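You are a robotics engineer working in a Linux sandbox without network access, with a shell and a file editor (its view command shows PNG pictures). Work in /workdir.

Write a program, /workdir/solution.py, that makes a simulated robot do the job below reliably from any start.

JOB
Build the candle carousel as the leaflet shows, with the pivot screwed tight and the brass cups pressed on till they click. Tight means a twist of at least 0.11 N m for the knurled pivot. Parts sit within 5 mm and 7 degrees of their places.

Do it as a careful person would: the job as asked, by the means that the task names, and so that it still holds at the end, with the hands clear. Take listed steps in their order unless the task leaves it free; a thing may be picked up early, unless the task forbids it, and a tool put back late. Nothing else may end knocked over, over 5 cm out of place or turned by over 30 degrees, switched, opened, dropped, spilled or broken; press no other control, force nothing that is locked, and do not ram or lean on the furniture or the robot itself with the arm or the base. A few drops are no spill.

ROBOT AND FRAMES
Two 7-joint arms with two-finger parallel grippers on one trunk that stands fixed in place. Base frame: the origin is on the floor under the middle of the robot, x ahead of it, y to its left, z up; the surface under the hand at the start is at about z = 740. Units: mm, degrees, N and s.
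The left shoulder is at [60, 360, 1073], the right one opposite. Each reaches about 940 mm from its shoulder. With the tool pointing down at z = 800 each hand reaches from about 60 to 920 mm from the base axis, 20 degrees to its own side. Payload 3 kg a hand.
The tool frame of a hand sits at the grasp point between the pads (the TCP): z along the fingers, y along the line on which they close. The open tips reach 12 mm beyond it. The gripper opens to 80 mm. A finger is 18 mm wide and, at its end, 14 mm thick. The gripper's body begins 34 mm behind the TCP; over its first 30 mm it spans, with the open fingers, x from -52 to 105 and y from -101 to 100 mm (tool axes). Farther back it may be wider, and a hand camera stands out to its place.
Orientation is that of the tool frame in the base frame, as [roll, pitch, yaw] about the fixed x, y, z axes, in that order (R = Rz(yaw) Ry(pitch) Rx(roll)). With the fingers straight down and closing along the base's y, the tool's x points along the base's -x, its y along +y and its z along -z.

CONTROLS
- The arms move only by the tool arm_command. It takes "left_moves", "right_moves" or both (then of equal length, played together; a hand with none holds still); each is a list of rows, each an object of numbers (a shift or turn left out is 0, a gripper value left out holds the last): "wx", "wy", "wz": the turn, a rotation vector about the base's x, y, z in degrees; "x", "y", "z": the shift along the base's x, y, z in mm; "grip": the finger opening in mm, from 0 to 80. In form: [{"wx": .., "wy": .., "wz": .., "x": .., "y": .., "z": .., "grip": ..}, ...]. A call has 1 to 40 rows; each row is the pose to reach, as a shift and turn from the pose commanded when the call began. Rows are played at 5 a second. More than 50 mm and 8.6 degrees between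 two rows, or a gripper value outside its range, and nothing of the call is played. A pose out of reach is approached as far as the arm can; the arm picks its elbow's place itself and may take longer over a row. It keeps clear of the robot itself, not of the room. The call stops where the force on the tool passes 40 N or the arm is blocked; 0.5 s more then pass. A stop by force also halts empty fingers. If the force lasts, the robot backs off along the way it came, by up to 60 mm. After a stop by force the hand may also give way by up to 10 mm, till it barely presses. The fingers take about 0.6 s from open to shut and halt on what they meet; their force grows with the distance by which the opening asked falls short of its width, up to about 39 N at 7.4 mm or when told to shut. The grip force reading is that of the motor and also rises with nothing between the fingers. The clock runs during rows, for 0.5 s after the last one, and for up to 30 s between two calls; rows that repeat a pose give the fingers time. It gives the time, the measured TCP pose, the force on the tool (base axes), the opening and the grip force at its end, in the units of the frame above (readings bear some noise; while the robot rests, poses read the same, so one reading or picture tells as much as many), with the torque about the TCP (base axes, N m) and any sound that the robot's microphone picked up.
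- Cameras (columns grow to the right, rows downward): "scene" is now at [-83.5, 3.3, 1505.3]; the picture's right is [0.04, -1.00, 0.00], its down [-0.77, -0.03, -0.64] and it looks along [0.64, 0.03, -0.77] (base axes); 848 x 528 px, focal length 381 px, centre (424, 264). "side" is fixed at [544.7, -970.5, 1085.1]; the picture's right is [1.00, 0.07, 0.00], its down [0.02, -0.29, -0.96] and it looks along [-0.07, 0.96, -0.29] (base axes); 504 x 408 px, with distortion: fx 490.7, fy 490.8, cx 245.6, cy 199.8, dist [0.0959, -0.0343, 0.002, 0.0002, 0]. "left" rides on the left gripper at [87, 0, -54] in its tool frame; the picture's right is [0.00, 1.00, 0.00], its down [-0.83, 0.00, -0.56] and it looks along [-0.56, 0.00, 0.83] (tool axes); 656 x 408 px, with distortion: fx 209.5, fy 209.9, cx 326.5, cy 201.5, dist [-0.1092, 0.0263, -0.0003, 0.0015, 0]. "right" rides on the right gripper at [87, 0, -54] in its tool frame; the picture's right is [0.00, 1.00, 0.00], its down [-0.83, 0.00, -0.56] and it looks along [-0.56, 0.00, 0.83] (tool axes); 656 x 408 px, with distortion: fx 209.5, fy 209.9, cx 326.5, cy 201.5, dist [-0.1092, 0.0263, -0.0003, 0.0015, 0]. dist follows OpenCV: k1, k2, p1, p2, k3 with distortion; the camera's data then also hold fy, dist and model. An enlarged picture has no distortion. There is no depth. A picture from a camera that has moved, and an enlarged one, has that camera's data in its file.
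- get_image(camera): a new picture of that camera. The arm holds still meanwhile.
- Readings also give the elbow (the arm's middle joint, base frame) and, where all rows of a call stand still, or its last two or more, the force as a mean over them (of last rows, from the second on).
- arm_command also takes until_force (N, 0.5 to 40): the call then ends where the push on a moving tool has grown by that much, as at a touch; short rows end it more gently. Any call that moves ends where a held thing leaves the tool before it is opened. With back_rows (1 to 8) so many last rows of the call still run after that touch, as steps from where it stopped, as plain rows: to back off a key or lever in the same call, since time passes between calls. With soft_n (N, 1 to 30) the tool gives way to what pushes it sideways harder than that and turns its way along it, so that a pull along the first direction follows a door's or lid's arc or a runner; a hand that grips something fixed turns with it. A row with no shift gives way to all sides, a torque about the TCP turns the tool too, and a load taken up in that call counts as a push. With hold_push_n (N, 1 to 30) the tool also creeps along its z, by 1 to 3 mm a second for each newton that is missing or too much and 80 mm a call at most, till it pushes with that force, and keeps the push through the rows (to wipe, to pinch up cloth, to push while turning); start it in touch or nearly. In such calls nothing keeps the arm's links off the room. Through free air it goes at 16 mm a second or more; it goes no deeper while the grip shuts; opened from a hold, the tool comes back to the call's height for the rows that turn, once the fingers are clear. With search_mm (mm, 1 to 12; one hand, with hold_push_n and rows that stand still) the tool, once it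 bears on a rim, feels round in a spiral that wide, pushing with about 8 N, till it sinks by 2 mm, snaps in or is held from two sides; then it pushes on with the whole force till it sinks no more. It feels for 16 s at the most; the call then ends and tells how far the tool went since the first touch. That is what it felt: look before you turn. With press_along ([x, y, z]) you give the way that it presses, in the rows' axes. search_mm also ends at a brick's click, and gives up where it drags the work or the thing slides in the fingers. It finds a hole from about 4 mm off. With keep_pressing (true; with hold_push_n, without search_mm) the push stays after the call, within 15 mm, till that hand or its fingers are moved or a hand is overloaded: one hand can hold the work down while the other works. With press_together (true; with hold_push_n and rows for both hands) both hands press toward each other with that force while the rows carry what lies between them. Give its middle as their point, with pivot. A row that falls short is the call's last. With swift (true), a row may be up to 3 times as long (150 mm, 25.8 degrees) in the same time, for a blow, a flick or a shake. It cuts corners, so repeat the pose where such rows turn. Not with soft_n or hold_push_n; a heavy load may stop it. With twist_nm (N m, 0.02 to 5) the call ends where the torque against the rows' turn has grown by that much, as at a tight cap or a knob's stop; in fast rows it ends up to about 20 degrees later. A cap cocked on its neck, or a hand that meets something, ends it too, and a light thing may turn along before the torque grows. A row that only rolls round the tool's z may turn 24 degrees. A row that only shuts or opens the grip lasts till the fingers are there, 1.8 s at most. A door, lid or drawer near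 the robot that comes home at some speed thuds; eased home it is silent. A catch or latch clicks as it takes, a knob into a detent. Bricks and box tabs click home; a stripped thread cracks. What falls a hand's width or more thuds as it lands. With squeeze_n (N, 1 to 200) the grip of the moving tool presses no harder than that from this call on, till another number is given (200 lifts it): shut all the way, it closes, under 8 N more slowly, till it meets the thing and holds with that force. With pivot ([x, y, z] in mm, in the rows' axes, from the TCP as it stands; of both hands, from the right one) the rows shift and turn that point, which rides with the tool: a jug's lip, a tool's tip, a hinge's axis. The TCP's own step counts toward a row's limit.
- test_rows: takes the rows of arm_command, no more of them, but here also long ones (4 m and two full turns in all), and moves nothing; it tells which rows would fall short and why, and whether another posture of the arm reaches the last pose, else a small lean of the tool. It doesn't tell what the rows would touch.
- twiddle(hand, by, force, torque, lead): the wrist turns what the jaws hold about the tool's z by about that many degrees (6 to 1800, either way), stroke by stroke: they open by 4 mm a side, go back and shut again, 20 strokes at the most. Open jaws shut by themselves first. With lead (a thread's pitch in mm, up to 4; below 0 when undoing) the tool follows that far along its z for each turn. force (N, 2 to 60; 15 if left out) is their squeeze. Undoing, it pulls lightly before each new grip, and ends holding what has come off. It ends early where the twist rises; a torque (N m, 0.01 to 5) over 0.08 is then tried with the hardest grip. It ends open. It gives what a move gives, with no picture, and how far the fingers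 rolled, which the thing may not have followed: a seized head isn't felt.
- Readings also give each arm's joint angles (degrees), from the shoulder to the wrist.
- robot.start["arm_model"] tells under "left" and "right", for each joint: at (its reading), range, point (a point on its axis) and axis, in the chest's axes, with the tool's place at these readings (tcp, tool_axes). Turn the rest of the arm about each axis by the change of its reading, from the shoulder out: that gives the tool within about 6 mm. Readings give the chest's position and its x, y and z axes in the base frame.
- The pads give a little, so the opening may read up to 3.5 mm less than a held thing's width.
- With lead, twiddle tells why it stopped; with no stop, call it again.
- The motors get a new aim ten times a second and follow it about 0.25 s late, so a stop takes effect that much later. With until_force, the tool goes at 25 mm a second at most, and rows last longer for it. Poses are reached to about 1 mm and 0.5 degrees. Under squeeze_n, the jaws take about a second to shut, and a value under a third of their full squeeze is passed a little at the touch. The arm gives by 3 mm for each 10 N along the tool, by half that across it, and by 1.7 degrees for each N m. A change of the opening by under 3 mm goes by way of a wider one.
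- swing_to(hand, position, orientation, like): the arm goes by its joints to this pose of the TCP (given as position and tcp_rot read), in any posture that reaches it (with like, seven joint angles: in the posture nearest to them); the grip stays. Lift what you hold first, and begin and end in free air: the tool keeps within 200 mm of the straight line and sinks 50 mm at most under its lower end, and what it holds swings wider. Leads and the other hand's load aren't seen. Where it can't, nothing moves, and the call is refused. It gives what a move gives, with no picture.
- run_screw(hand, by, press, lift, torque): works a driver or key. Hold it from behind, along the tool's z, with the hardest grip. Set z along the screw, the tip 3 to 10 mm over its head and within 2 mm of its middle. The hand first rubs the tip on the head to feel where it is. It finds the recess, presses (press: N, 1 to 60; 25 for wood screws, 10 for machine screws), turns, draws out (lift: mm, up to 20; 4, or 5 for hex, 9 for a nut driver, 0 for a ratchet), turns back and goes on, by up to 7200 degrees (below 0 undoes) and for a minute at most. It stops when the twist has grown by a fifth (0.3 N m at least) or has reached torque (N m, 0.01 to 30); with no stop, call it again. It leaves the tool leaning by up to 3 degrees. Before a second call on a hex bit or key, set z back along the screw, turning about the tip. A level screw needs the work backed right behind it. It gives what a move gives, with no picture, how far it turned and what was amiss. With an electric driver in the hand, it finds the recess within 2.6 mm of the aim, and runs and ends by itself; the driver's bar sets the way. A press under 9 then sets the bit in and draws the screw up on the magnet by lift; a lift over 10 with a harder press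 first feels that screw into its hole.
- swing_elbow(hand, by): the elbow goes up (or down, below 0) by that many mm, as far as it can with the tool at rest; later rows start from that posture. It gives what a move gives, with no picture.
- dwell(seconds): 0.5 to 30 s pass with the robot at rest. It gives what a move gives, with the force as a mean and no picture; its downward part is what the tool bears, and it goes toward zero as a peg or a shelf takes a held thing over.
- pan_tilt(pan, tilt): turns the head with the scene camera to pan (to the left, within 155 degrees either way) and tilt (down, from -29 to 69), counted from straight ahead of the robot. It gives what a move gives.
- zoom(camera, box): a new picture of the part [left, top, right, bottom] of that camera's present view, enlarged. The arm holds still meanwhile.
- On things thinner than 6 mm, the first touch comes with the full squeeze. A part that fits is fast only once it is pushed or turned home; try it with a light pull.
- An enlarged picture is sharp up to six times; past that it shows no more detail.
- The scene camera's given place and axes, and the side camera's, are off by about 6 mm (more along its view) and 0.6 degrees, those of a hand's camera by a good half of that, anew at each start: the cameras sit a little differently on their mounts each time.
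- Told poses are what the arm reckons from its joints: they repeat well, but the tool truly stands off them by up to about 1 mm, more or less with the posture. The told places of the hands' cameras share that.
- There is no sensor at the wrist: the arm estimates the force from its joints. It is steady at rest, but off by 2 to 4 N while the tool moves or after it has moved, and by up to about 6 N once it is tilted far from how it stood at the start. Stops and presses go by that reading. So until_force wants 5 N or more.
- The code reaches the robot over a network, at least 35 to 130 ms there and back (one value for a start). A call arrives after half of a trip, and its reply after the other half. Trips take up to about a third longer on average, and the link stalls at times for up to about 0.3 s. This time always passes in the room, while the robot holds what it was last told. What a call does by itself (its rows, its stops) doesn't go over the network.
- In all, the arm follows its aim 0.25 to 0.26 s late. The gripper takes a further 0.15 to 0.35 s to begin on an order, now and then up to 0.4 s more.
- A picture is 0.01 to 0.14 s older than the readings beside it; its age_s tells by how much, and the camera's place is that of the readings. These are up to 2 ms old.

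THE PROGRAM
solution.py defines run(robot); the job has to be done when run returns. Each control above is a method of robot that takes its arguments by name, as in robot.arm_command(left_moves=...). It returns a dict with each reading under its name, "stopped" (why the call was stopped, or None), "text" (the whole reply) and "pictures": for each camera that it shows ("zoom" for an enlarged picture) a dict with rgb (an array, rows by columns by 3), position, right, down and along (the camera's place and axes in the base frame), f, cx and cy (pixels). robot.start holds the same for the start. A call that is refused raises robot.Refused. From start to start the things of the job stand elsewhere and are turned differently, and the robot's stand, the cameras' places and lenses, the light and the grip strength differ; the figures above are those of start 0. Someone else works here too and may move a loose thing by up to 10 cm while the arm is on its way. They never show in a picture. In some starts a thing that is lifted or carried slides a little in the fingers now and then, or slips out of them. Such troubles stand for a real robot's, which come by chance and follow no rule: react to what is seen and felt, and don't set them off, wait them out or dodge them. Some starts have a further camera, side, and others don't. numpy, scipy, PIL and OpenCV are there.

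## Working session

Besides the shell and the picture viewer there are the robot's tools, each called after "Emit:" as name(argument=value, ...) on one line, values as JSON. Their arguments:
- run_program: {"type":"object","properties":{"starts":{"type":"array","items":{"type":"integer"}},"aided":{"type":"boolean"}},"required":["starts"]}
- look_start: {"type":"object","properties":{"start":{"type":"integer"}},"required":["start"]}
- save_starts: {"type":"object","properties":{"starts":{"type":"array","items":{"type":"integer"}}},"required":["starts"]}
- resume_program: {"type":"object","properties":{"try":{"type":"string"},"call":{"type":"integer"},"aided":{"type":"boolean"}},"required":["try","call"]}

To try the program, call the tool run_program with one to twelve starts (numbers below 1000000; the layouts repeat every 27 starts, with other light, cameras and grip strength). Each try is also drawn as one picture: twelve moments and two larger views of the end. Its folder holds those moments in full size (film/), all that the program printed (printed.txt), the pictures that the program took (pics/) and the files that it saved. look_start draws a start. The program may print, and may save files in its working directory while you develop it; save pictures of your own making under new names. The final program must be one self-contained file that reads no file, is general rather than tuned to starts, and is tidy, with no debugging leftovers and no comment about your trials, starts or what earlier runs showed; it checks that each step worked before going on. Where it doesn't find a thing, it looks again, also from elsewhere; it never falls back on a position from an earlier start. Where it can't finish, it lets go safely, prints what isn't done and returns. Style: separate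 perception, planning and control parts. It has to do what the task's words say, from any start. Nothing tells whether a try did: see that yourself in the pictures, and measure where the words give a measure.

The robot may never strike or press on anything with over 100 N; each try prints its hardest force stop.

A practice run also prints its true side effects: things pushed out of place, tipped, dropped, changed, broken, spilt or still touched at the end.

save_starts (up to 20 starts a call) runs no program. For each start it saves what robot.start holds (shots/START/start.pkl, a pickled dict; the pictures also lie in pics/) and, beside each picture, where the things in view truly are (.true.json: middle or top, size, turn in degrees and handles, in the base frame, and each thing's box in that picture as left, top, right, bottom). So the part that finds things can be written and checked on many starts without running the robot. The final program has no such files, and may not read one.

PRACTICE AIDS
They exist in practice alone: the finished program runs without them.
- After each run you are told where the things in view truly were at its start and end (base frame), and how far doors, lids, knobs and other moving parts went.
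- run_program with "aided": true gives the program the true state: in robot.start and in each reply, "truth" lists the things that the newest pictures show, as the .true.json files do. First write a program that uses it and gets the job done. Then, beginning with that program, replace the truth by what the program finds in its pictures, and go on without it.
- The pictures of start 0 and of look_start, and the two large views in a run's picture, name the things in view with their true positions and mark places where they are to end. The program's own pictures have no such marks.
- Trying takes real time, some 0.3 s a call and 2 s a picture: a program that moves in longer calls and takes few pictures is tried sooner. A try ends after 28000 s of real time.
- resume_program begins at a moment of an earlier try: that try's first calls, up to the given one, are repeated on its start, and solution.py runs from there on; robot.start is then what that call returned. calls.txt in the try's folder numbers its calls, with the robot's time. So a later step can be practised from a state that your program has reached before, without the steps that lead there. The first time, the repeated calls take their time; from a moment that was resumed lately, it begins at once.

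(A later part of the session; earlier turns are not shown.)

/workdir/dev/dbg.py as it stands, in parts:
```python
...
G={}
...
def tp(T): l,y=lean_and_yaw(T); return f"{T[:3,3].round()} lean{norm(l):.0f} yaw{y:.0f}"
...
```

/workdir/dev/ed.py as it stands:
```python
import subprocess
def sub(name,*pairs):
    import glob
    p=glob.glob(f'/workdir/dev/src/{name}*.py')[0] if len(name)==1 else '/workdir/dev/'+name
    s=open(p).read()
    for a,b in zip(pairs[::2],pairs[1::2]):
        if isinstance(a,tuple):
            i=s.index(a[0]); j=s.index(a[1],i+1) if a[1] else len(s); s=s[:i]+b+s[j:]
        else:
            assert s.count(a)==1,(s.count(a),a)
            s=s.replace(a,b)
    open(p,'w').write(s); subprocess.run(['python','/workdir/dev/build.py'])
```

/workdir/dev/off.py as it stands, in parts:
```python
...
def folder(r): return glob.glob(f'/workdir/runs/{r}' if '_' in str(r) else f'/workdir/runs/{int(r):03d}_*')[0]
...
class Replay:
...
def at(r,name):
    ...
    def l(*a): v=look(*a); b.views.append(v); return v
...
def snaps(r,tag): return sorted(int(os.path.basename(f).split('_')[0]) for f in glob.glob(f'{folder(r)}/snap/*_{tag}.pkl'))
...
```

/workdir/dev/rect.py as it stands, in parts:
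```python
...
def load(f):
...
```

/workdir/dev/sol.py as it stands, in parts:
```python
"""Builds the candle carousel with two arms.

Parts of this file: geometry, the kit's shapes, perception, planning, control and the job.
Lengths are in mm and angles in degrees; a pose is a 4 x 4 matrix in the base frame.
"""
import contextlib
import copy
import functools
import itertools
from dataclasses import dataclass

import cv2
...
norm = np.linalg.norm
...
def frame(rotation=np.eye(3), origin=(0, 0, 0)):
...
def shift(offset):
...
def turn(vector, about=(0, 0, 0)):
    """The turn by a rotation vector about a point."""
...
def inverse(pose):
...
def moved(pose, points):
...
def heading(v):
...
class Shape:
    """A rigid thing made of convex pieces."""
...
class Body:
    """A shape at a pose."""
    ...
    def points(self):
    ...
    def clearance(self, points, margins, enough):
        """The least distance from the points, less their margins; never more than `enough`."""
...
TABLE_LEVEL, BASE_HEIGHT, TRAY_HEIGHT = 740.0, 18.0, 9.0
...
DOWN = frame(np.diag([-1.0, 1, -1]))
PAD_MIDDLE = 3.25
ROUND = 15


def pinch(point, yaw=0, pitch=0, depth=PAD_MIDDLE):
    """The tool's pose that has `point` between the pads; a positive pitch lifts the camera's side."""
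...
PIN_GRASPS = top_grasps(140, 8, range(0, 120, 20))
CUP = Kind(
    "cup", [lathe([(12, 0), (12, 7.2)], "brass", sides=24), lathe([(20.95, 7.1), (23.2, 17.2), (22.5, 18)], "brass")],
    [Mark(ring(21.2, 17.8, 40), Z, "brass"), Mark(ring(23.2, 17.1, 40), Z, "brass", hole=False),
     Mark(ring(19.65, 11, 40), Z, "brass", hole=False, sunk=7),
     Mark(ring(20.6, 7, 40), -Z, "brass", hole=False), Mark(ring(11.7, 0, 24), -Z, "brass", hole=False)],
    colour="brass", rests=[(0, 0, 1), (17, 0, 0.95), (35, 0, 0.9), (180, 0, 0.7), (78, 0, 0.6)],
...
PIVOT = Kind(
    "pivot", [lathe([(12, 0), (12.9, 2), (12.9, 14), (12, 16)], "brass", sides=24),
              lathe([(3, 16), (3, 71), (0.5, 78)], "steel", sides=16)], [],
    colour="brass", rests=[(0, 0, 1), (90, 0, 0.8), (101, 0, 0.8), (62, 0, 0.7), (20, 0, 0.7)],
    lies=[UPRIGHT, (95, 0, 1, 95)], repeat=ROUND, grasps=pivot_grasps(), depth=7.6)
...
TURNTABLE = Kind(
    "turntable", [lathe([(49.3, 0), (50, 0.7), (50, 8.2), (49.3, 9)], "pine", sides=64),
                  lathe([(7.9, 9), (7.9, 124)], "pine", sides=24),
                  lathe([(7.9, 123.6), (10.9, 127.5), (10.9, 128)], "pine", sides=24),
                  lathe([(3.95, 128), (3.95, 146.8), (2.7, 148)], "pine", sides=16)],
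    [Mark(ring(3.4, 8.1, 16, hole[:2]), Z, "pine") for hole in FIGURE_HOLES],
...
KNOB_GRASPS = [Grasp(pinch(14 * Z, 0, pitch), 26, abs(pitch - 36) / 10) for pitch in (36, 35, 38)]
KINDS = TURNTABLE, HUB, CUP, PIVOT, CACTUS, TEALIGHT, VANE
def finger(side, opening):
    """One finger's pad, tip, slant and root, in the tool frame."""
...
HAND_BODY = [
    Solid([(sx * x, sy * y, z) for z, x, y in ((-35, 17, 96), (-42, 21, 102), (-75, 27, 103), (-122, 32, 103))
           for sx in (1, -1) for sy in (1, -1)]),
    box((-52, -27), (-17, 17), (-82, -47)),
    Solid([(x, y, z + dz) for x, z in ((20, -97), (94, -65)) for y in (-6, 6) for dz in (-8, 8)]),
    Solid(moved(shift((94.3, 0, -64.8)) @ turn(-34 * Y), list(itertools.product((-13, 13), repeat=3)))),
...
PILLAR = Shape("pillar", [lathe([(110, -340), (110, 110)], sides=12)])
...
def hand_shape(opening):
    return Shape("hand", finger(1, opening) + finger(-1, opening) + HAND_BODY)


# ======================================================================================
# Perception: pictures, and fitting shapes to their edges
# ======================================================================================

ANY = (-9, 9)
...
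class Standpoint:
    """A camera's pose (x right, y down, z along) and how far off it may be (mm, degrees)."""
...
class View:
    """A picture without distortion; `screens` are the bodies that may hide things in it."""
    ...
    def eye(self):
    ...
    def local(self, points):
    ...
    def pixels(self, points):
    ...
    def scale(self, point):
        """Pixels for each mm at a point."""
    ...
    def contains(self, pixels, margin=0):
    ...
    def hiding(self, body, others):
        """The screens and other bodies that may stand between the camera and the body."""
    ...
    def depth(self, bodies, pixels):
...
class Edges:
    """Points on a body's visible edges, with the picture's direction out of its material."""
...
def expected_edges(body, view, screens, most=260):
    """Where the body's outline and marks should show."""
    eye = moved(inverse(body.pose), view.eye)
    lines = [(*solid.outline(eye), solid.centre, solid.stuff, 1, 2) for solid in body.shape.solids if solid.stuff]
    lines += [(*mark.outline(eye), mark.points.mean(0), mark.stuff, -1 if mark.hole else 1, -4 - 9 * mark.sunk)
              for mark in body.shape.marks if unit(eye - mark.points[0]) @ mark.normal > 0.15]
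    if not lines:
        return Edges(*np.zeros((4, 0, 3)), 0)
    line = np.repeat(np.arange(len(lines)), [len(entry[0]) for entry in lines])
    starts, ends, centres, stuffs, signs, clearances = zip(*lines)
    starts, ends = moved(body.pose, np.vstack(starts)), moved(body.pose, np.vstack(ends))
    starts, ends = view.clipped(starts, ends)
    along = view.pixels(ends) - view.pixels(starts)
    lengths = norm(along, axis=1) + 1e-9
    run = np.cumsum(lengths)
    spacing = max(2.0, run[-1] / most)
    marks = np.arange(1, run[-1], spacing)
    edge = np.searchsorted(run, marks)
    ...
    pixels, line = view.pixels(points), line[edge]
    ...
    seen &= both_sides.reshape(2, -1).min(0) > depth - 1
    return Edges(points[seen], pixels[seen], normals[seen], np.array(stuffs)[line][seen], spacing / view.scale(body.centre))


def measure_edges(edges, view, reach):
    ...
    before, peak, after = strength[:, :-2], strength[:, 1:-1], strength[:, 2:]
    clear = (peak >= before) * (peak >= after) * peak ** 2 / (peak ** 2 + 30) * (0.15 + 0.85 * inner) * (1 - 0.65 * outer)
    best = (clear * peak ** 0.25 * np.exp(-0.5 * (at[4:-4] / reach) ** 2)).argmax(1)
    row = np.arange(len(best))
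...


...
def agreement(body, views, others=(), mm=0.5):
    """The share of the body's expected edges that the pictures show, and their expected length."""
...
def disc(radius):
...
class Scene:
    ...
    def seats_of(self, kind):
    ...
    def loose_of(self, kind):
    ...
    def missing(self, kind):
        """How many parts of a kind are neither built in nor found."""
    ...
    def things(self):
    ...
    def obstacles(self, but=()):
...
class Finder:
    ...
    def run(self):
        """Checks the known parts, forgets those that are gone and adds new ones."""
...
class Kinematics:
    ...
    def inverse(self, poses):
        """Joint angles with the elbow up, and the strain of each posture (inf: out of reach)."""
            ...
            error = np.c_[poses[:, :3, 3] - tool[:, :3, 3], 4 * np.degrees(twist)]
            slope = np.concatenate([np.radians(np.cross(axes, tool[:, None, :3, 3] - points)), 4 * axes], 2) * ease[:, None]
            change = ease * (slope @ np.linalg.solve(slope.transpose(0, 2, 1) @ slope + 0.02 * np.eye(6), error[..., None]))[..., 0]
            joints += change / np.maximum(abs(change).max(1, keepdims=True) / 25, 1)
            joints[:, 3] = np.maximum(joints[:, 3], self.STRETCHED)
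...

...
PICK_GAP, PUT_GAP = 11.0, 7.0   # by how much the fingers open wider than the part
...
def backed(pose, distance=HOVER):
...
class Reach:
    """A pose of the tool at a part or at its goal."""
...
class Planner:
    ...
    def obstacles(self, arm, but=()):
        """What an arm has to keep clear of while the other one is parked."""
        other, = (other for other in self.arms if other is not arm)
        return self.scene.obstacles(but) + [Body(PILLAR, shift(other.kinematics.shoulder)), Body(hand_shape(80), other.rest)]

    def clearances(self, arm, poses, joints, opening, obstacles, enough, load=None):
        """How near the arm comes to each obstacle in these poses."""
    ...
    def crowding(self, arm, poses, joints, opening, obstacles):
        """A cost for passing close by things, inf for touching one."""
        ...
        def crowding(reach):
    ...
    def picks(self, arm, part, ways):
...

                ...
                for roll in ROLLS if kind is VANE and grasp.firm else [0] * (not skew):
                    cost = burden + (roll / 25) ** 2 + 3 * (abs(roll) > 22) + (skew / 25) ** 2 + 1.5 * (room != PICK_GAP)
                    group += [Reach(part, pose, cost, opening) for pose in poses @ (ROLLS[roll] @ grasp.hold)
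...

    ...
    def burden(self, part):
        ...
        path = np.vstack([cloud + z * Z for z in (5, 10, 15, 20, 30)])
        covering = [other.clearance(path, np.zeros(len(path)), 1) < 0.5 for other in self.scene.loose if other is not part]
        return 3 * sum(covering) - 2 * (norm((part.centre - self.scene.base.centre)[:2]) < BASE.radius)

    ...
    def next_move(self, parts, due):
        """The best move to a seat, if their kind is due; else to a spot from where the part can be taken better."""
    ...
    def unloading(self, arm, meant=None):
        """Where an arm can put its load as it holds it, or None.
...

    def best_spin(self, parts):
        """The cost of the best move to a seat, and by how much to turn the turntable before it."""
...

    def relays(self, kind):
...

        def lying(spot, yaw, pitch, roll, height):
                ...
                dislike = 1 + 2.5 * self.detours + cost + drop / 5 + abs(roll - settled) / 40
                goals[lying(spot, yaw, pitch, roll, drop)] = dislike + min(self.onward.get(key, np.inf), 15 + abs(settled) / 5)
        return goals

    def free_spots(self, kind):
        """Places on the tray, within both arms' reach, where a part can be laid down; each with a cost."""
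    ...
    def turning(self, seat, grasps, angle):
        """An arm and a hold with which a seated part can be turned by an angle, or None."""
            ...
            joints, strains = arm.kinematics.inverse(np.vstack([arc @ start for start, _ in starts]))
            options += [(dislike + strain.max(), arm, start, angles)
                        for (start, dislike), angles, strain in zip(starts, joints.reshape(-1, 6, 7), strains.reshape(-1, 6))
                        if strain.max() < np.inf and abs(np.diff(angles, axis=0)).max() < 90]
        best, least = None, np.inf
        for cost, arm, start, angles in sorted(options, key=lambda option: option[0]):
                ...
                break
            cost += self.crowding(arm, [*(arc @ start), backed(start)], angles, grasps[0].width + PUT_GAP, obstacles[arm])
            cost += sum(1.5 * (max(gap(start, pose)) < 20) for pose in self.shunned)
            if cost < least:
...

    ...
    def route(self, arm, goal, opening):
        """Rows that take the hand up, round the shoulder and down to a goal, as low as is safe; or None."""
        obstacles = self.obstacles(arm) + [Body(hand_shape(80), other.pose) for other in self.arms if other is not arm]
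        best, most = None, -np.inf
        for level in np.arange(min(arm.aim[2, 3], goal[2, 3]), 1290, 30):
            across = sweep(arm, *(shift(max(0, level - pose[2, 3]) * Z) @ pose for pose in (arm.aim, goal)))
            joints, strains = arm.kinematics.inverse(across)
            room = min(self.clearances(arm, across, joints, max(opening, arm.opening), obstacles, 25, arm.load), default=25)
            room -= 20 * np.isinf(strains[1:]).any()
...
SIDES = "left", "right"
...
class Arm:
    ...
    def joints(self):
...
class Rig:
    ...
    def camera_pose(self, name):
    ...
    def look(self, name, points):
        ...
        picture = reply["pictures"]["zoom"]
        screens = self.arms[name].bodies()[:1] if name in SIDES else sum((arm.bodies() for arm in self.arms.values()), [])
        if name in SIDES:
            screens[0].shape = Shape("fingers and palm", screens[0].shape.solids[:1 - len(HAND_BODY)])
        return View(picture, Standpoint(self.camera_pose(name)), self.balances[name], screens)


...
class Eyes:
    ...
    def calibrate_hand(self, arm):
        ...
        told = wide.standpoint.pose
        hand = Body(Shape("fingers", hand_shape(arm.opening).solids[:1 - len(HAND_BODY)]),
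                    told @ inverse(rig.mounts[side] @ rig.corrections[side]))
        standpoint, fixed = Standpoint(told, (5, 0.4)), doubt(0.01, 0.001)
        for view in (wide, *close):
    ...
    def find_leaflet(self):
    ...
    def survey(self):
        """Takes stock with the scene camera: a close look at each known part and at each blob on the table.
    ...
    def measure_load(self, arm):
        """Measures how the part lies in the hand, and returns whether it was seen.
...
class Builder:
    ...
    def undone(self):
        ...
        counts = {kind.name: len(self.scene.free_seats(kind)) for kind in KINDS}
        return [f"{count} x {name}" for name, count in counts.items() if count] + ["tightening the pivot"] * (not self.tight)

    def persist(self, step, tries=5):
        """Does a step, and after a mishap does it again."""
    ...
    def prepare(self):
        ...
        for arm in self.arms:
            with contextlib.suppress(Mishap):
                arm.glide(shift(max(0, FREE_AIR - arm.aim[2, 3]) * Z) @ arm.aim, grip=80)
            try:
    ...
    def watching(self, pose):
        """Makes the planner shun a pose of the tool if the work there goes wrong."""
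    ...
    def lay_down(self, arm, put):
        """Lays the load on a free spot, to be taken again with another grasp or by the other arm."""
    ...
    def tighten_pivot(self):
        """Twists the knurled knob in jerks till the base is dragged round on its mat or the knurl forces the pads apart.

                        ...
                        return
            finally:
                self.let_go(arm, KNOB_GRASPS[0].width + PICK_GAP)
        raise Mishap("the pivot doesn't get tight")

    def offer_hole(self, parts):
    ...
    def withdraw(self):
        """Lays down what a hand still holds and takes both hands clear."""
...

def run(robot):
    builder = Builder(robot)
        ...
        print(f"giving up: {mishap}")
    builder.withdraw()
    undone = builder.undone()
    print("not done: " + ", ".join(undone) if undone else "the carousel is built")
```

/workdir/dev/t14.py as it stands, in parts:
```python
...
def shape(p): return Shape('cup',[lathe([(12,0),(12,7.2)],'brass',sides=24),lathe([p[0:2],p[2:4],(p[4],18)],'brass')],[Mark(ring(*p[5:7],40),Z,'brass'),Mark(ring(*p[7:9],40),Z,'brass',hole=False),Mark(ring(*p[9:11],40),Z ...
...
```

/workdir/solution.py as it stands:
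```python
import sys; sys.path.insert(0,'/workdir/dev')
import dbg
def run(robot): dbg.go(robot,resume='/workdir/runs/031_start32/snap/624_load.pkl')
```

```bash
cd /workdir/dev; cat src/d_scene.py
```

```text
# ======================================================================================
# Perception: what is known about the table, and finding things on it
# ======================================================================================

class Seat(Body):
    """The place of one part of the carousel. It rides on its holder."""

    def __init__(self, shape, holder, place):
        self.shape, self.holder, self.place = shape, holder, place
        self.offset, self.filled, self.riders = place, holder is None, []
        if holder:
            holder.riders.append(self)

    @property
    def pose(self):
        return self.holder.pose @ self.offset if self.holder else self.offset

    @pose.setter
    def pose(self, pose):
        self.offset = inverse(self.holder.pose) @ pose if self.holder else pose

    def matches(self, part):
        """Whether a part sits here. A vane droops in its hole, and more so till the hub is balanced."""
        mm, degrees = (4.5, 10) if self.shape is VANE else (3, 6)
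        return (gap(part.pose, self.pose)[0] < mm and norm(part.centre - self.centre) < 2 * mm
                and angle_between(part.pose[:3, 2], self.pose[:3, 2]) < degrees)

    def imbalance(self):
        """How lopsided the hub is with a vane here, counted in vanes."""
        vanes = {self, *self.holder.fixtures()} if self.shape is VANE else ()
        return norm(sum(vane.place[:3, 0] for vane in vanes))

    def fixtures(self):
        """The parts that sit on this one and turn with it."""
        return [rider for rider in self.riders if rider.filled and rider.shape not in (TURNTABLE, HUB)]

    def assembly(self):
        """This part and its fixtures as one body. Only their two lowest pieces are free of play."""
        solids = [Solid(moved(rider.offset, solid.points), solid.stuff if level < 2 else None)
                  for rider in self.fixtures() for level, solid in enumerate(rider.shape.solids)]
        return Body(Shape(self.shape.name, self.shape.solids + solids, self.shape.marks), self.pose)


def leaflet_seats(base):
    """The carousel as the leaflet shows it, in the order of its steps."""
    cups = [Seat(CUP, base, shift(peg)) for peg in PEGS]
    tealights = [Seat(TEALIGHT, cup, shift(11 * Z)) for cup in cups]
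    turntable = Seat(TURNTABLE, base, shift(16 * Z))
    cacti = [Seat(CACTUS, turntable, shift(hole)) for hole in FIGURE_HOLES]
    hub = Seat(HUB, turntable, shift(128 * Z))
    vanes = [Seat(VANE, hub, shift(hole) @ turn(heading(hole) * Z)) for hole in VANE_HOLES]
    return [*cups, Seat(PIVOT, base, np.eye(4)), *tealights, turntable, *cacti, hub, *vanes]


class Scene:
    """The table with the tray, the carousel as far as it is built, and the loose parts."""

    def __init__(self, origin):
        self.base = Seat(BASE, None, origin)
        self.seats = leaflet_seats(self.base)
        self.loose = []
        self.lay_out(origin)

    def lay_out(self, origin):
        """Places the tray and its fittings, given where the base stands on it at first."""
        self.origin = origin
        self.table, self.tray, self.wall = (Body(shape, origin) for shape in (TABLE, TRAY, WALL))
        self.rack = Body(RACK, origin)
        self.holders = [self.rack] + [Body(STAND, origin @ shift(place)) for place in STANDS]
        self.homes = [Body(VANE, origin @ shift(hole + 3.5 * Z) @ turn(90 * Z) @ turn(5 * Y)) for hole in RACK_HOLES]
        self.homes += [Body(CACTUS, origin @ shift(place)) for place in STANDS]
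        self.leaflet = Body(LEAFLET, origin @ shift((150, 0, -BASE_HEIGHT - TRAY_HEIGHT)))

    def seats_of(self, kind):
        return [seat for seat in self.seats if seat.shape is kind]

    def free_seats(self, kind):
        return [seat for seat in self.seats_of(kind) if not seat.filled]

    def loose_of(self, kind):
        return [part for part in self.loose if part.shape is kind]

    def missing(self, kind):
        """How many parts of a kind are neither built in nor found."""
        return len(self.free_seats(kind)) - len(self.loose_of(kind))

    def parts(self):
        return [seat for seat in self.seats if seat.filled] + self.loose

    def things(self):
        return [self.base, self.leaflet, *self.holders, *self.parts()]

    def obstacles(self, but=()):
        return [body for body in (self.table, self.tray, self.wall, *self.things()) if body not in but]

    def level(self, points):
        """The height of the table, the tray, the base or the turntable's disc under each point."""
        eye = points[0] + 1e5 * Z
        floors = [self.tray, self.base] + [Body(DISC, seat.pose) for seat in self.seats_of(TURNTABLE) if seat.filled]
        share = np.min([body.entry(eye, points - eye) for body in floors], axis=0)
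        return np.maximum(eye[2] + share * (points[:, 2] - eye[2]), self.origin[2, 3] - BASE_HEIGHT - TRAY_HEIGHT)

    def seat_strays(self):
        """Counts parts as built in that are found on a free seat, unless they have to be fastened."""
        for part in [part for part in self.loose if part.shape not in (CUP, PIVOT)]:
            for seat in self.free_seats(part.shape):
                if seat.matches(part):
                    seat.filled = True
                    self.loose.remove(part)

    def height(self, body):
        """How far a body floats over what is under it."""
        points = body.points
        return (points[:, 2] - self.level(points)).min()


def spot_base(view):
    """The base's rough place: that of the large walnut disc."""
    level = TABLE_LEVEL + TRAY_HEIGHT + BASE_HEIGHT
    grid = np.stack(np.meshgrid(np.arange(200, 1100, 4.0), np.arange(-500, 500, 4.0), level - 9), -1)[:, :, 0]
    radius = 4 * np.hypot(*np.mgrid[-36:37, -36:37])
    inside, around = radius < 112, (radius > 114) & (radius < 140)
    score = cv2.filter2D(likeness(view.colours(view.pixels(grid)), "walnut"), -1,
                         inside / inside.sum() - around / around.sum())
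    return shift(grid.reshape(-1, 3)[score.argmax()] + 9 * Z)


def match_turn(body, period, views, others=(), stay=2.0):
    """Turns a body about its axis to where the pictures show its pegs or holes.

    A turn by 10 degrees has to bring `stay` mm more of their edges to match, a wider one more still.
    """
    shape, others = body.shape.off_axis(), [other for other in others if other is not body]
    count = int(period * shape.solids[0].radius / 160)
    yaws = np.arange(-count, count) * period / 2 / count
    shares, lengths = np.array([agreement(Body(shape, body.pose @ turn(yaw * Z)), views, others, 1.0) for yaw in yaws]).T
    scores = np.convolve(np.pad(np.maximum(shares - 0.35, 0) * lengths, 1, "wrap"), (0.25, 0.5, 0.25), "valid")
    body.pose = body.pose @ turn(yaws[np.argmax(scores - stay * np.sqrt(abs(yaws) / 10))] * Z)


def absent(part, view, others):
    """Whether a picture shows enough of a part's place, and other colours there than the part's."""
    likes = []
    for solid in part.shape.solids:
        points = moved(part.pose, solid.centre + 0.7 * (solid.cloud(4) - solid.centre))
        pixels = view.pixels(points)
        shown = view.contains(pixels, 3) & (view.depth(view.hiding(part, others), pixels) > view.local(points)[:, 2])
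        likes += list(likeness(view.colours(pixels), solid.stuff)[shown])
    return len(likes) > 25 and np.mean(likes) < 0.25


def colour_balance(view, centre):
    """The gains that give the mat around the base its own colour."""
    pixels = view.pixels(centre + np.vstack([ring(radius, -BASE_HEIGHT, 60) for radius in (125, 140, 160)]))
    logs = np.log(view.colours(pixels[view.contains(pixels)]) + 6)
    cast = np.median(logs - logs[:, 1:2], axis=0) - (-0.03, 0, 0.05)
    return np.float32(np.exp(-np.clip(cast, -0.15, 0.15)))


def spot_leaflet(view, origin):
    """The leaflet's rough pose: a white border that stands against the green table top."""
    up = unit((140, 0, 262))
    border = [(y * Y, -up) for y in range(-200, 201, 25)]
    border += [(side * 210 * Y + rise * up, side * Y) for side in (1, -1) for rise in range(15, 130, 16)]
    points = np.array([[point + step * outward for point, outward in border] for step in (-5, 9)])
    mint = cv2.GaussianBlur(likeness(view.rgb, "mint"), (0, 0), 1.5)
    places = np.array(list(itertools.product(range(110, 360, 5), range(-360, 361, 8), [-BASE_HEIGHT - TRAY_HEIGHT])))
    best = []
    for yaw in range(-36, 37, 2):
        pixels = view.pixels(moved(origin, places[:, None, None] + moved(turn(yaw * Z), points)))
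        pixels = np.clip(pixels.round().astype(int), 0, view.size - 1)
        inside, outside = mint[pixels[..., 1], pixels[..., 0]].transpose(1, 0, 2)
        score = (outside - 1.5 * inside).mean(1)
        best.append((score.max(), origin @ shift(places[score.argmax()]) @ turn(yaw * Z)))
    return max(best, key=lambda entry: entry[0])[1]


class Finder:
    """Explains the coloured blobs of one picture, within a radius of a point, by loose parts."""
    BLOBS = {  # the gaps that are closed and the strips that are dropped (half their width), the least area, the height
        "pine": (1, 6, 1500, 0), "walnut": (4, 6, 500, 0), "brass": (2, 3.5, 120, 10), "green": (1, 2, 80, 50),
        "pink": (1, 1.2, 70, 15)}

    def __init__(self, scene, view, centre, radius):
        self.scene, self.view, self.centre, self.radius = scene, view, centre, radius
        self.small = view.shrunk(min(1.0, 1.1 / view.scale(centre)))
        self.scale = self.small.scale(centre)
        self.likes = {colour: likeness(self.small.rgb, colour) for colour in self.BLOBS}
        ringed = cv2.morphologyEx(self.likes["brass"], cv2.MORPH_CLOSE, np.ones((int(40 * self.scale),) * 2))
        glare = (self.small.rgb[..., :2].min(-1) > 205) & ~self.mask(scene.holders, 3)   # a lamp, mirrored in a cup
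        self.likes["brass"][glare] = ringed[glare]

    def covers(self, body):
        return norm((body.centre - self.centre)[:2]) < self.radius and self.view.contains(self.view.pixels(body.points)).all()

    def mask(self, bodies, grow=0.0):
        polygons = [polygon for body in bodies for polygon in self.small.polygons(body)]
        return painted(polygons, self.small.size, grow=grow * self.scale)

    def unexplained(self, colour, body=None):
        """Where the picture shows no known thing that could be taken for this colour, or for this body."""
        scene = self.scene
        alike = [part for part in scene.parts() if part.shape.colour == colour or colour not in ("green", "pink")]
        alike += [scene.leaflet] + [scene.base] * (colour in ("pine", "walnut"))
        return ~self.mask([thing for thing in alike if not (body and self.behind(thing, body))] + self.view.screens, 2)

    def behind(self, thing, body):
        """Whether a thing stands well behind a body, as the camera sees them."""
        rays = moved(body.pose, body.shape.cloud[::3]) - self.view.eye
        return 15 < ((thing.entry(self.view.eye, rays) - 1) * norm(rays, axis=1)).min() < np.inf

    def screened(self, body):
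        """Whether the robot hides most of a body's coloured patch."""
        patch = self.small.patch(body, self.small.size)
        return (patch & self.mask(self.view.screens, 2)).sum() > 0.5 * patch.sum()

    def run(self):
        """Checks the known parts, forgets those that are gone and adds new ones."""
        scene, doubtful = self.scene, []
        for part in filter(self.covers, list(scene.loose)):
            pixels = self.view.pixels(moved(part.pose, part.shape.cloud))
            hidden = self.view.depth(self.view.hiding(part, scene.things()), pixels) < self.view.local(part.centre)[2] - 20
            if hidden.mean() < 0.4:
                scene.loose.remove(part)
                seen = self.refined(Body(part.shape, part.pose), settle=False)
                for _ in range(2 * (part.shape is VANE)):
                    seen = self.likeliest(seen)
                if self.evidence(seen, 0.7) > 0:
                    part.pose = seen.pose
                    scene.loose.append(part)
                else:
                    doubtful.append(part)
        scene.loose += [part for part in map(self.stray_on, scene.seats) if part]
        for colour, blob in self.blobs():
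            part = self.explain(blob, colour)
            if part:
                scene.loose.append(part)
        scene.loose += [part for part in doubtful if self.colouring(part) > 0.5 or self.screened(part)]

    def stray_on(self, seat):
        """The part that has stayed on a seat that counts as free, or has fallen onto it; or None."""
        if seat.filled or not seat.holder.filled or self.colouring(seat) < 0.6:
            return None
        part = Body(seat.shape, seat.pose)
        fit([part], [self.view], 4, [doubt(1, 3)], self.scene.things())
        return part if self.evidence(part, 0.65) > 2 else None

    def blobs(self):
        """Yields the colour and the mask of each blob that the scene doesn't explain by then, the largest first."""
        region = self.mask([Body(Shape("region", [lathe([(self.radius, 0), (self.radius, 25)])]), shift(self.centre))])
        for colour, (gaps, strips, area, height) in self.BLOBS.items():
            untried = self.mask([Body(TABLE, shift(z * Z) @ self.scene.origin) for z in (0, height)])
            for _ in range(16):
                blobs = np.uint8((self.likes[colour] > 0.5) & self.unexplained(colour) & untried)
                blobs = cv2.morphologyEx(blobs, cv2.MORPH_CLOSE, disc(gaps * self.scale))
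                count, labels = cv2.connectedComponents(cv2.morphologyEx(blobs, cv2.MORPH_OPEN, disc(strips * self.scale)))
                sizes = np.bincount(labels[region], minlength=count)[1:]
                if count < 2 or sizes.max() < area * self.scale ** 2:
                    break
                blob, known = labels == sizes.argmax() + 1, set(self.scene.loose)
                yield colour, blob
                if known.issuperset(self.scene.loose):
                    untried &= ~blob

    def place_of(self, blob):
        return self.small.on_level(np.argwhere(blob).mean(0)[::-1], self.centre[2] + 15)

    def explain(self, blob, colour):
        """The part that best accounts for a blob, or None."""
        free, tries = self.unexplained(colour), {}
        for kind in (kind for kind in KINDS if kind.colour == colour):
            for home in self.scene.homes:
                if home.shape is kind and blob[self.small.patch(home, self.small.size)].sum() > 20:
                    body = self.refined(Body(kind, home.pose), settle=False)
                    tries[body] = 1.1 * self.evidence(body, 0.5)
            tries.update({body: self.evidence(body, 0.5) for body in map(self.refined, self.guesses(kind, blob, free))})
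        best = max(tries, key=tries.get, default=None)
        if best:
            tries.update({body: self.evidence(body, 0.5) for body in map(self.refined, self.look_alikes(best))})
            best = max(tries, key=tries.get)
        return best if tries.get(best) and self.covers(best) else None

    def likeliest(self, body):
        """Of a body and its look-alikes, the one that the picture speaks for most."""
        return max([body, *map(self.refined, self.look_alikes(body))], key=lambda other: self.evidence(other, 0.5))

    def look_alikes(self, body):
        """Poses of a part that have nearly the same outline."""
        if body.shape is VANE:
            return [Body(VANE, body.pose @ turn(180 * X, VANE_AXIS))]
        ray, axis = unit(body.centre - self.view.eye), body.pose[:3, 2]
        mirrored = axis - 2 * (axis @ ray) * ray
        return [Body(body.shape, turn(swing(axis, other), body.centre) @ body.pose)
                for other in (mirrored, -mirrored, -axis, axis + 1.01 * Z)]

    def guesses(self, kind, blob, free):
        """Poses in which a part's coloured patch covers the blob and its edges about match."""
        small = self.small
        left, top, width, height = cv2.boundingRect(np.uint8(blob))
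        spot = self.place_of(blob)
        middle = small.pixels(spot)
        half = int(kind.radius * small.scale(spot) * 1.5) + 8
        votes = np.pad(np.float32((2 * self.likes[kind.colour] - 1) * free), half)
        votes = votes[top:top + height + 2 * half, left:left + width + 2 * half]
        found, others = [], self.scene.things()
        for roll, pitch, likely in kind.rests:
            lying = turn(pitch * Y) @ turn(roll * X) @ shift(-kind.centre)
            level = self.scene.level(spot[None])[0] - moved(lying, kind.points)[:, 2].min()
            matches = []
            for yaw in range(0, 360, 15) if roll % 180 or kind is VANE else [0]:
                body = Body(kind, shift(small.on_level(middle, level)) @ turn(yaw * Z) @ lying)
                polygons = small.polygons(body, kind.colour)
                if not polygons:
                    continue
                corners = np.vstack(polygons)
                corner = np.floor(corners.min(0)) - 5
                size = np.minimum(np.ptp(corners, axis=0).astype(int) + 12, 2 * half)
                template = np.float32(2 * small.patch(body, size, corner)) - painted(polygons, size, corner, 4)
                skip = half - size // 2 - np.minimum(size // 4, half - size // 2)
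                window = votes[skip[1]:len(votes) - skip[1], skip[0]:votes.shape[1] - skip[0]]
                _, score, _, at = cv2.minMaxLoc(cv2.matchTemplate(window, template, cv2.TM_CCORR))
                place = small.on_level(middle + at + skip + (left, top) - half - corner, level)
                body.pose = shift(place - body.centre) @ body.pose
                matches.append((score / abs(template).sum(), body))
            least = max([0.35] + [score for score, _ in matches]) - 0.2
            matches = [(score + agreement(body, [small], others, 1.5)[0], body, likely)
                       for score, body in matches if score > least]
            found += sorted(matches, key=lambda match: -match[0])[:3]
        found.sort(key=lambda match: -match[0])
        return [body for rank, (_, body, likely) in enumerate(found) if rank < 7 or likely == 1]

    def refined(self, body, settle=True):
        """Fits a guess to the edges. One picture tells little about its range, so it is set on the ground."""
        views, others = [self.view], self.scene.things()
        fit([body], views, 5, [doubt((8, 8, 2), 10)], others)
        if settle:
            ray = unit(body.centre - self.view.eye)
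            body.pose = shift(ray / max(-ray[2], 0.4) * np.clip(self.scene.height(body), -20, 10)) @ body.pose
            if body.shape in (HUB, TURNTABLE):
                match_turn(body, body.shape.repeat, views, others)
            fit([body], views, 1.5, [doubt((8, 8, 2), 10)], others)
        return body

    def evidence(self, body, least):
        """How much of the picture speaks for a body; nothing if under `least` of its edges show."""
        share, length = agreement(body, [self.view], self.scene.things())
        lean = angle_between(body.pose[:3, 2], Z)
        likely = min(body.shape.rests, key=lambda rest: abs(np.hypot(*rest[:2]) - lean))[2]
        if share < least + (1 - likely) * (0.85 - least):
            return 0
        colouring = self.colouring(body)
        return likely * (share - 0.4) * np.sqrt(length) * colouring * (colouring > 0.5)

    def colouring(self, body):
        """The share of a body's coloured patch that has its colour; nothing if other things account for the patch."""
        colour = body.shape.colour
        whole = self.small.patch(body, self.small.size)
        patch = whole & self.unexplained(colour, body)
        return self.likes[colour][patch].mean() if patch.sum() > 0.4 * whole.sum() else 0
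```

```bash
cd /workdir/dev; cp sol.py sol_before_tidy.py; cat > e1.py <<'E'
from ed import sub
sub('a',('"""Builds the candle','import contextlib'),'''"""Builds the candle carousel with two arms.

In the leaflet's order: the pivot (screwed tight) and the cups (pressed till they click), the tealights, the
turntable, the cacti and the hub, the vanes. Each part is found by fitting its shape to the edges in a picture,
measured again in the hand, lowered onto its seat by feel and then looked at. A part that slips is searched for and
taken again, if need be by way of a free spot on the tray.

The sections of this file: geometry, shapes, perception, planning, control, perception at work and the job.
Lengths are in mm and angles in degrees; a pose is a 4 x 4 matrix in the base frame.
"""
''')
sub('c','''    return Edges(points[seen], pixels[seen], normals[seen], np.array(stuffs)[line][seen], spacing / view.scale(body.centre))
''','''    stuffs = np.array(stuffs)[line]
    return Edges(points[seen], pixels[seen], normals[seen], stuffs[seen], spacing / view.scale(body.centre))
''',
'''    clear = (peak >= before) * (peak >= after) * peak ** 2 / (peak ** 2 + 30) * (0.15 + 0.85 * inner) * (1 - 0.65 * outer)
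''','''    summit = (peak >= before) & (peak >= after)
    clear = summit * peak ** 2 / (peak ** 2 + 30) * (0.15 + 0.85 * inner) * (1 - 0.65 * outer)
''')
sub('d','''    shares, lengths = np.array([agreement(Body(shape, body.pose @ turn(yaw * Z)), views, others, 1.0) for yaw in yaws]).T
''','''    turned = [Body(shape, body.pose @ turn(yaw * Z)) for yaw in yaws]
    shares, lengths = np.array([agreement(guess, views, others, 1.0) for guess in turned]).T
''',
'''        return norm((body.centre - self.centre)[:2]) < self.radius and self.view.contains(self.view.pixels(body.points)).all()
''','''        near = norm((body.centre - self.centre)[:2]) < self.radius
        return near and self.view.contains(self.view.pixels(body.points)).all()
''',
'''            hidden = self.view.depth(self.view.hiding(part, scene.things()), pixels) < self.view.local(part.centre)[2] - 20
            if hidden.mean() < 0.4:
''','''            depths = self.view.depth(self.view.hiding(part, scene.things()), pixels)
            hidden = depths < self.view.local(part.centre)[2] - 20
            if hidden.mean() < 0.4:
''',
'''                count, labels = cv2.connectedComponents(cv2.morphologyEx(blobs, cv2.MORPH_OPEN, disc(strips * self.scale)))
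''','''                blobs = cv2.morphologyEx(blobs, cv2.MORPH_OPEN, disc(strips * self.scale))
                count, labels = cv2.connectedComponents(blobs)
''')
sub('e',('            slope = np.concatenate([np.radians','            joints += change'),
'''            swings = np.radians(np.cross(axes, tool[:, None, :3, 3] - points))
            slope = np.concatenate([swings, 4 * axes], 2) * ease[:, None]
            damped = slope.transpose(0, 2, 1) @ slope + 0.02 * np.eye(6)
            change = ease * (slope @ np.linalg.solve(damped, error[..., None]))[..., 0]
''')
sub('f','''        return self.scene.obstacles(but) + [Body(PILLAR, shift(other.kinematics.shoulder)), Body(hand_shape(80), other.rest)]
''','''        parked = [Body(PILLAR, shift(other.kinematics.shoulder)), Body(hand_shape(80), other.rest)]
        return self.scene.obstacles(but) + parked
''',
'''                continue
            for group, grasp in zip(groups, kind.grasps):
''','''                continue
            dislike = burden + (skew / 25) ** 2 + 1.5 * (room != PICK_GAP)
            for group, grasp in zip(groups, kind.grasps):
''',
'''cost = burden + (roll / 25) ** 2 + 3 * (abs(roll) > 22) + (skew / 25) ** 2 + 1.5 * (room != PICK_GAP)''',
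'''cost = dislike + (roll / 25) ** 2 + 3 * (abs(roll) > 22)''',
'''        covering = [other.clearance(path, np.zeros(len(path)), 1) < 0.5 for other in self.scene.loose if other is not part]
''','''        others = [other for other in self.scene.loose if other is not part]
        covering = [other.clearance(path, np.zeros(len(path)), 1) < 0.5 for other in others]
''',
'''                goals[lying(spot, yaw, pitch, roll, drop)] = dislike + min(self.onward.get(key, np.inf), 15 + abs(settled) / 5)
''','''                onward = min(self.onward.get(key, np.inf), 15 + abs(settled) / 5)
                goals[lying(spot, yaw, pitch, roll, drop)] = dislike + onward
''',
'''            options += [(dislike + strain.max(), arm, start, angles)
                        for (start, dislike), angles, strain in zip(starts, joints.reshape(-1, 6, 7), strains.reshape(-1, 6))
                        if strain.max() < np.inf and abs(np.diff(angles, axis=0)).max() < 90]
''','''            joints, strains = joints.reshape(len(starts), len(arc), 7), strains.reshape(len(starts), len(arc)).max(1)
            options += [(dislike + strain, arm, start, angles)
                        for (start, dislike), angles, strain in zip(starts, joints, strains)
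                        if strain < np.inf and abs(np.diff(angles, axis=0)).max() < 90]
''',
'''            cost += self.crowding(arm, [*(arc @ start), backed(start)], angles, grasps[0].width + PUT_GAP, obstacles[arm])
''','''            poses = [*(arc @ start), backed(start)]
            cost += self.crowding(arm, poses, angles, grasps[0].width + PUT_GAP, obstacles[arm])
''',
'''        best, most = None, -np.inf
        for level in''','''        best, most, opening = None, -np.inf, max(opening, arm.opening)
        for level in''',
'''self.clearances(arm, across, joints, max(opening, arm.opening), obstacles''','''self.clearances(arm, across, joints, opening, obstacles''',
'''    def best_spin(self, parts):''','''    def release(self, arm):
        """Where an arm can let go of its load just over a free spot, however that then comes to lie."""
        spots = self.free_spots(arm.load.shape)
        spot = spots[0][1] if spots else moved(self.scene.origin, (-160, 0, -BASE_HEIGHT))
        pose = pinch(spot, heading(spot - arm.kinematics.shoulder))
        bodies = Body(hand_shape(80), pose), Body(arm.load.shape, pose @ arm.load.pose)
        return Reach(None, shift((1 - min(map(self.scene.height, bodies))) * Z) @ pose, 0, arm.load_width + PICK_GAP)

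    def best_spin(self, parts):''')
sub('g','''        screens = self.arms[name].bodies()[:1] if name in SIDES else sum((arm.bodies() for arm in self.arms.values()), [])
        if name in SIDES:
            screens[0].shape = Shape("fingers and palm", screens[0].shape.solids[:1 - len(HAND_BODY)])
        return View(picture, Standpoint(self.camera_pose(name)), self.balances[name], screens)
''','''        return View(picture, Standpoint(self.camera_pose(name)), self.balances[name], self.screens(name))

    def screens(self, camera):
        """The pieces of the robot that may hide things from a camera."""
        if camera in SIDES:
            arm = self.arms[camera]
            return [Body(fingers_and_palm(round(arm.opening)), arm.pose)]
        return [body for arm in self.arms.values() for body in arm.bodies()]
''')
sub('b','''finger(-1, opening) + HAND_BODY)
''','''finger(-1, opening) + HAND_BODY)


def fingers_and_palm(opening):
    """What a hand's own camera sees of it."""
    return Shape("fingers and palm", hand_shape(opening).solids[:1 - len(HAND_BODY)])
''',
'''PAD_MIDDLE = 3.25
ROUND = 15
''','''PAD_MIDDLE = 3.25   # how far the middle of the pads lies beyond the TCP
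ROUND = 15          # the step of the turns that are tried for a part which is the same all round
''')
sub('h','''        hand = Body(Shape("fingers", hand_shape(arm.opening).solids[:1 - len(HAND_BODY)]),
                    told @ inverse(rig.mounts[side] @ rig.corrections[side]))
''','''        hand = Body(fingers_and_palm(arm.opening), told @ inverse(rig.mounts[side] @ rig.corrections[side]))
''')
sub('i','''        return [f"{count} x {name}" for name, count in counts.items() if count] + ["tightening the pivot"] * (not self.tight)
''','''        parts = [f"{count} x {name}" for name, count in counts.items() if count]
        return parts if self.tight else [*parts, "tightening the pivot"]
''',
'''"""Twists the knurled knob in jerks till the base is dragged round on its mat or the knurl forces the pads apart.''',
'''"""Twists the knob in jerks till the base is dragged round on its mat or the knurl forces the pads apart.''',
('''            with contextlib.suppress(Mishap):
                put = arm.holding and''','def run(robot)'),'''            for step in (self.empty_hand, self.park):
                with contextlib.suppress(Mishap):
                    self.persist(lambda: step(arm), 3)

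    def empty_hand(self, arm):
        if arm.holding:
            put = self.planner.unloading(arm) or self.planner.release(arm)
            with self.watching(put.pose):
                self.lay_down(arm, put)


''',
'''    builder.withdraw()
    undone = builder.undone()
    print("not done: " + ", ".join(undone) if undone else "the carousel is built")''',
'''    finally:
        builder.withdraw()
        undone = builder.undone()
        print("not done: " + ", ".join(undone) if undone else "the carousel is built")''')
E
python e1.py; python flake.py; cat > t17.py <<'E'
from off import *
b=at('031_start28',f"{snaps('031_start28','load')[-5]}_load"); G['rig']=b.rig
arm=[a for a in b.arms if a.load][0]
r=b.planner.release(arm); print(arm.load.shape.name,tp(r.pose),r.opening,len(b.planner.route(arm,shift(30*Z)@r.pose,arm.opening)))
print(b.eyes.measure_load(arm))
print(b.planner.unloading(arm,b.meant).cost, b.planner.unloading(arm).cost)
print(b.planner.turning(b.scene.seats_of(TURNTABLE)[0],PIN_GRASPS,120))
b=survey('031_start28'); print({k.name:b.scene.missing(k) for k in KINDS})
print(b.planner.turning(b.scene.seats_of(PIVOT)[0],KNOB_GRASPS,-70)[0].side, b.planner.next_move(b.scene.loose_of(CUP),CUP).cost, b.undone())
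E
python t17.py
```

```text
unused __post_init__
long lines []
vane [ 531. -199.  776.] lean0 yaw-50 18.8 18
True
0.5649132131497664 6.280187951798887
None
{'turntable': 1, 'hub': 1, 'cup': 4, 'pivot': 1, 'cactus': 3, 'tealight': 4, 'vane': 6}Traceback (most recent call last):
  File "/workdir/dev/t17.py", line 9, in <module>
    print(b.planner.turning(b.scene.seats_of(PIVOT)[0],KNOB_GRASPS,-70)[0].side, b.planner.next_move(b.scene.loose_of(CUP),CUP).cost, b.undone())
                                                                                 ~~~~~~~~~~~~~~~~~~~^^^^^^^^^^^^^^^^^^^^^^^^^^^
  File "/workdir/dev/sol.py", line 1421, in next_move
    kind = parts[0].shape
           ~~~~~^^^
IndexError: list index out of range
```

```bash
cd /workdir/dev; cat > t18.py <<'E'
from off import *
for r in ('031_start28','031_start33'):
    d=folder(r); print(len(glob.glob(d+'/pics/*_zoom.png')), len([l for l in open(d+'/calls.txt') if l.split()[3:4]==['zoom']]), snaps(r,'leaflet'),snaps(r,'inspect')[:3])
    b=at(r,f"{snaps(r,'leaflet')[0]}_leaflet"); G['rig']=b.rig; b.eyes.find_leaflet()
    b.rig.robot.n=snaps(r,'inspect')[0]-1
    b.eyes.survey(); print({k.name:b.scene.missing(k) for k in KINDS})
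    print(b.planner.turning(b.scene.seats_of(PIVOT)[0],KNOB_GRASPS,-70)[0].side, b.planner.next_move(b.scene.loose_of(CUP),CUP).cost, b.undone())
E
python t18.py
```

```text
299 299 [20] [22, 23, 24]
{'turntable': 0, 'hub': 0, 'cup': 0, 'pivot': 0, 'cactus': 0, 'tealight': 0, 'vane': 0}
right 1.5897834332009593 ['1 x turntable', '1 x hub', '4 x cup', '1 x pivot', '3 x cactus', '4 x tealight', '6 x vane', 'tightening the pivot']
305 305 [20] [22, 23, 24]
{'turntable': 0, 'hub': 0, 'cup': 0, 'pivot': 0, 'cactus': 0, 'tealight': 0, 'vane': 0}
left 1.6677686559893923 ['1 x turntable', '1 x hub', '4 x cup', '1 x pivot', '3 x cactus', '4 x tealight', '6 x vane', 'tightening the pivot']
```

```bash
cd /workdir; cp dev/sol.py solution.py; cp dev/sol.py dev/final_v1.py; python - <<'E'
import random
s=random.SystemRandom().sample(range(100,1000000),12); print(s,[x%27 for x in s])
E
df -h /workdir | tail -1
```

```text
[531726, 134177, 897490, 29663, 653030, 331975, 165393, 140918, 847528, 737830, 913680, 36899] [15, 14, 10, 17, 8, 10, 18, 5, 25, 1, 0, 17]
/dev/vda        252G  8.1G   74G  10% /
```

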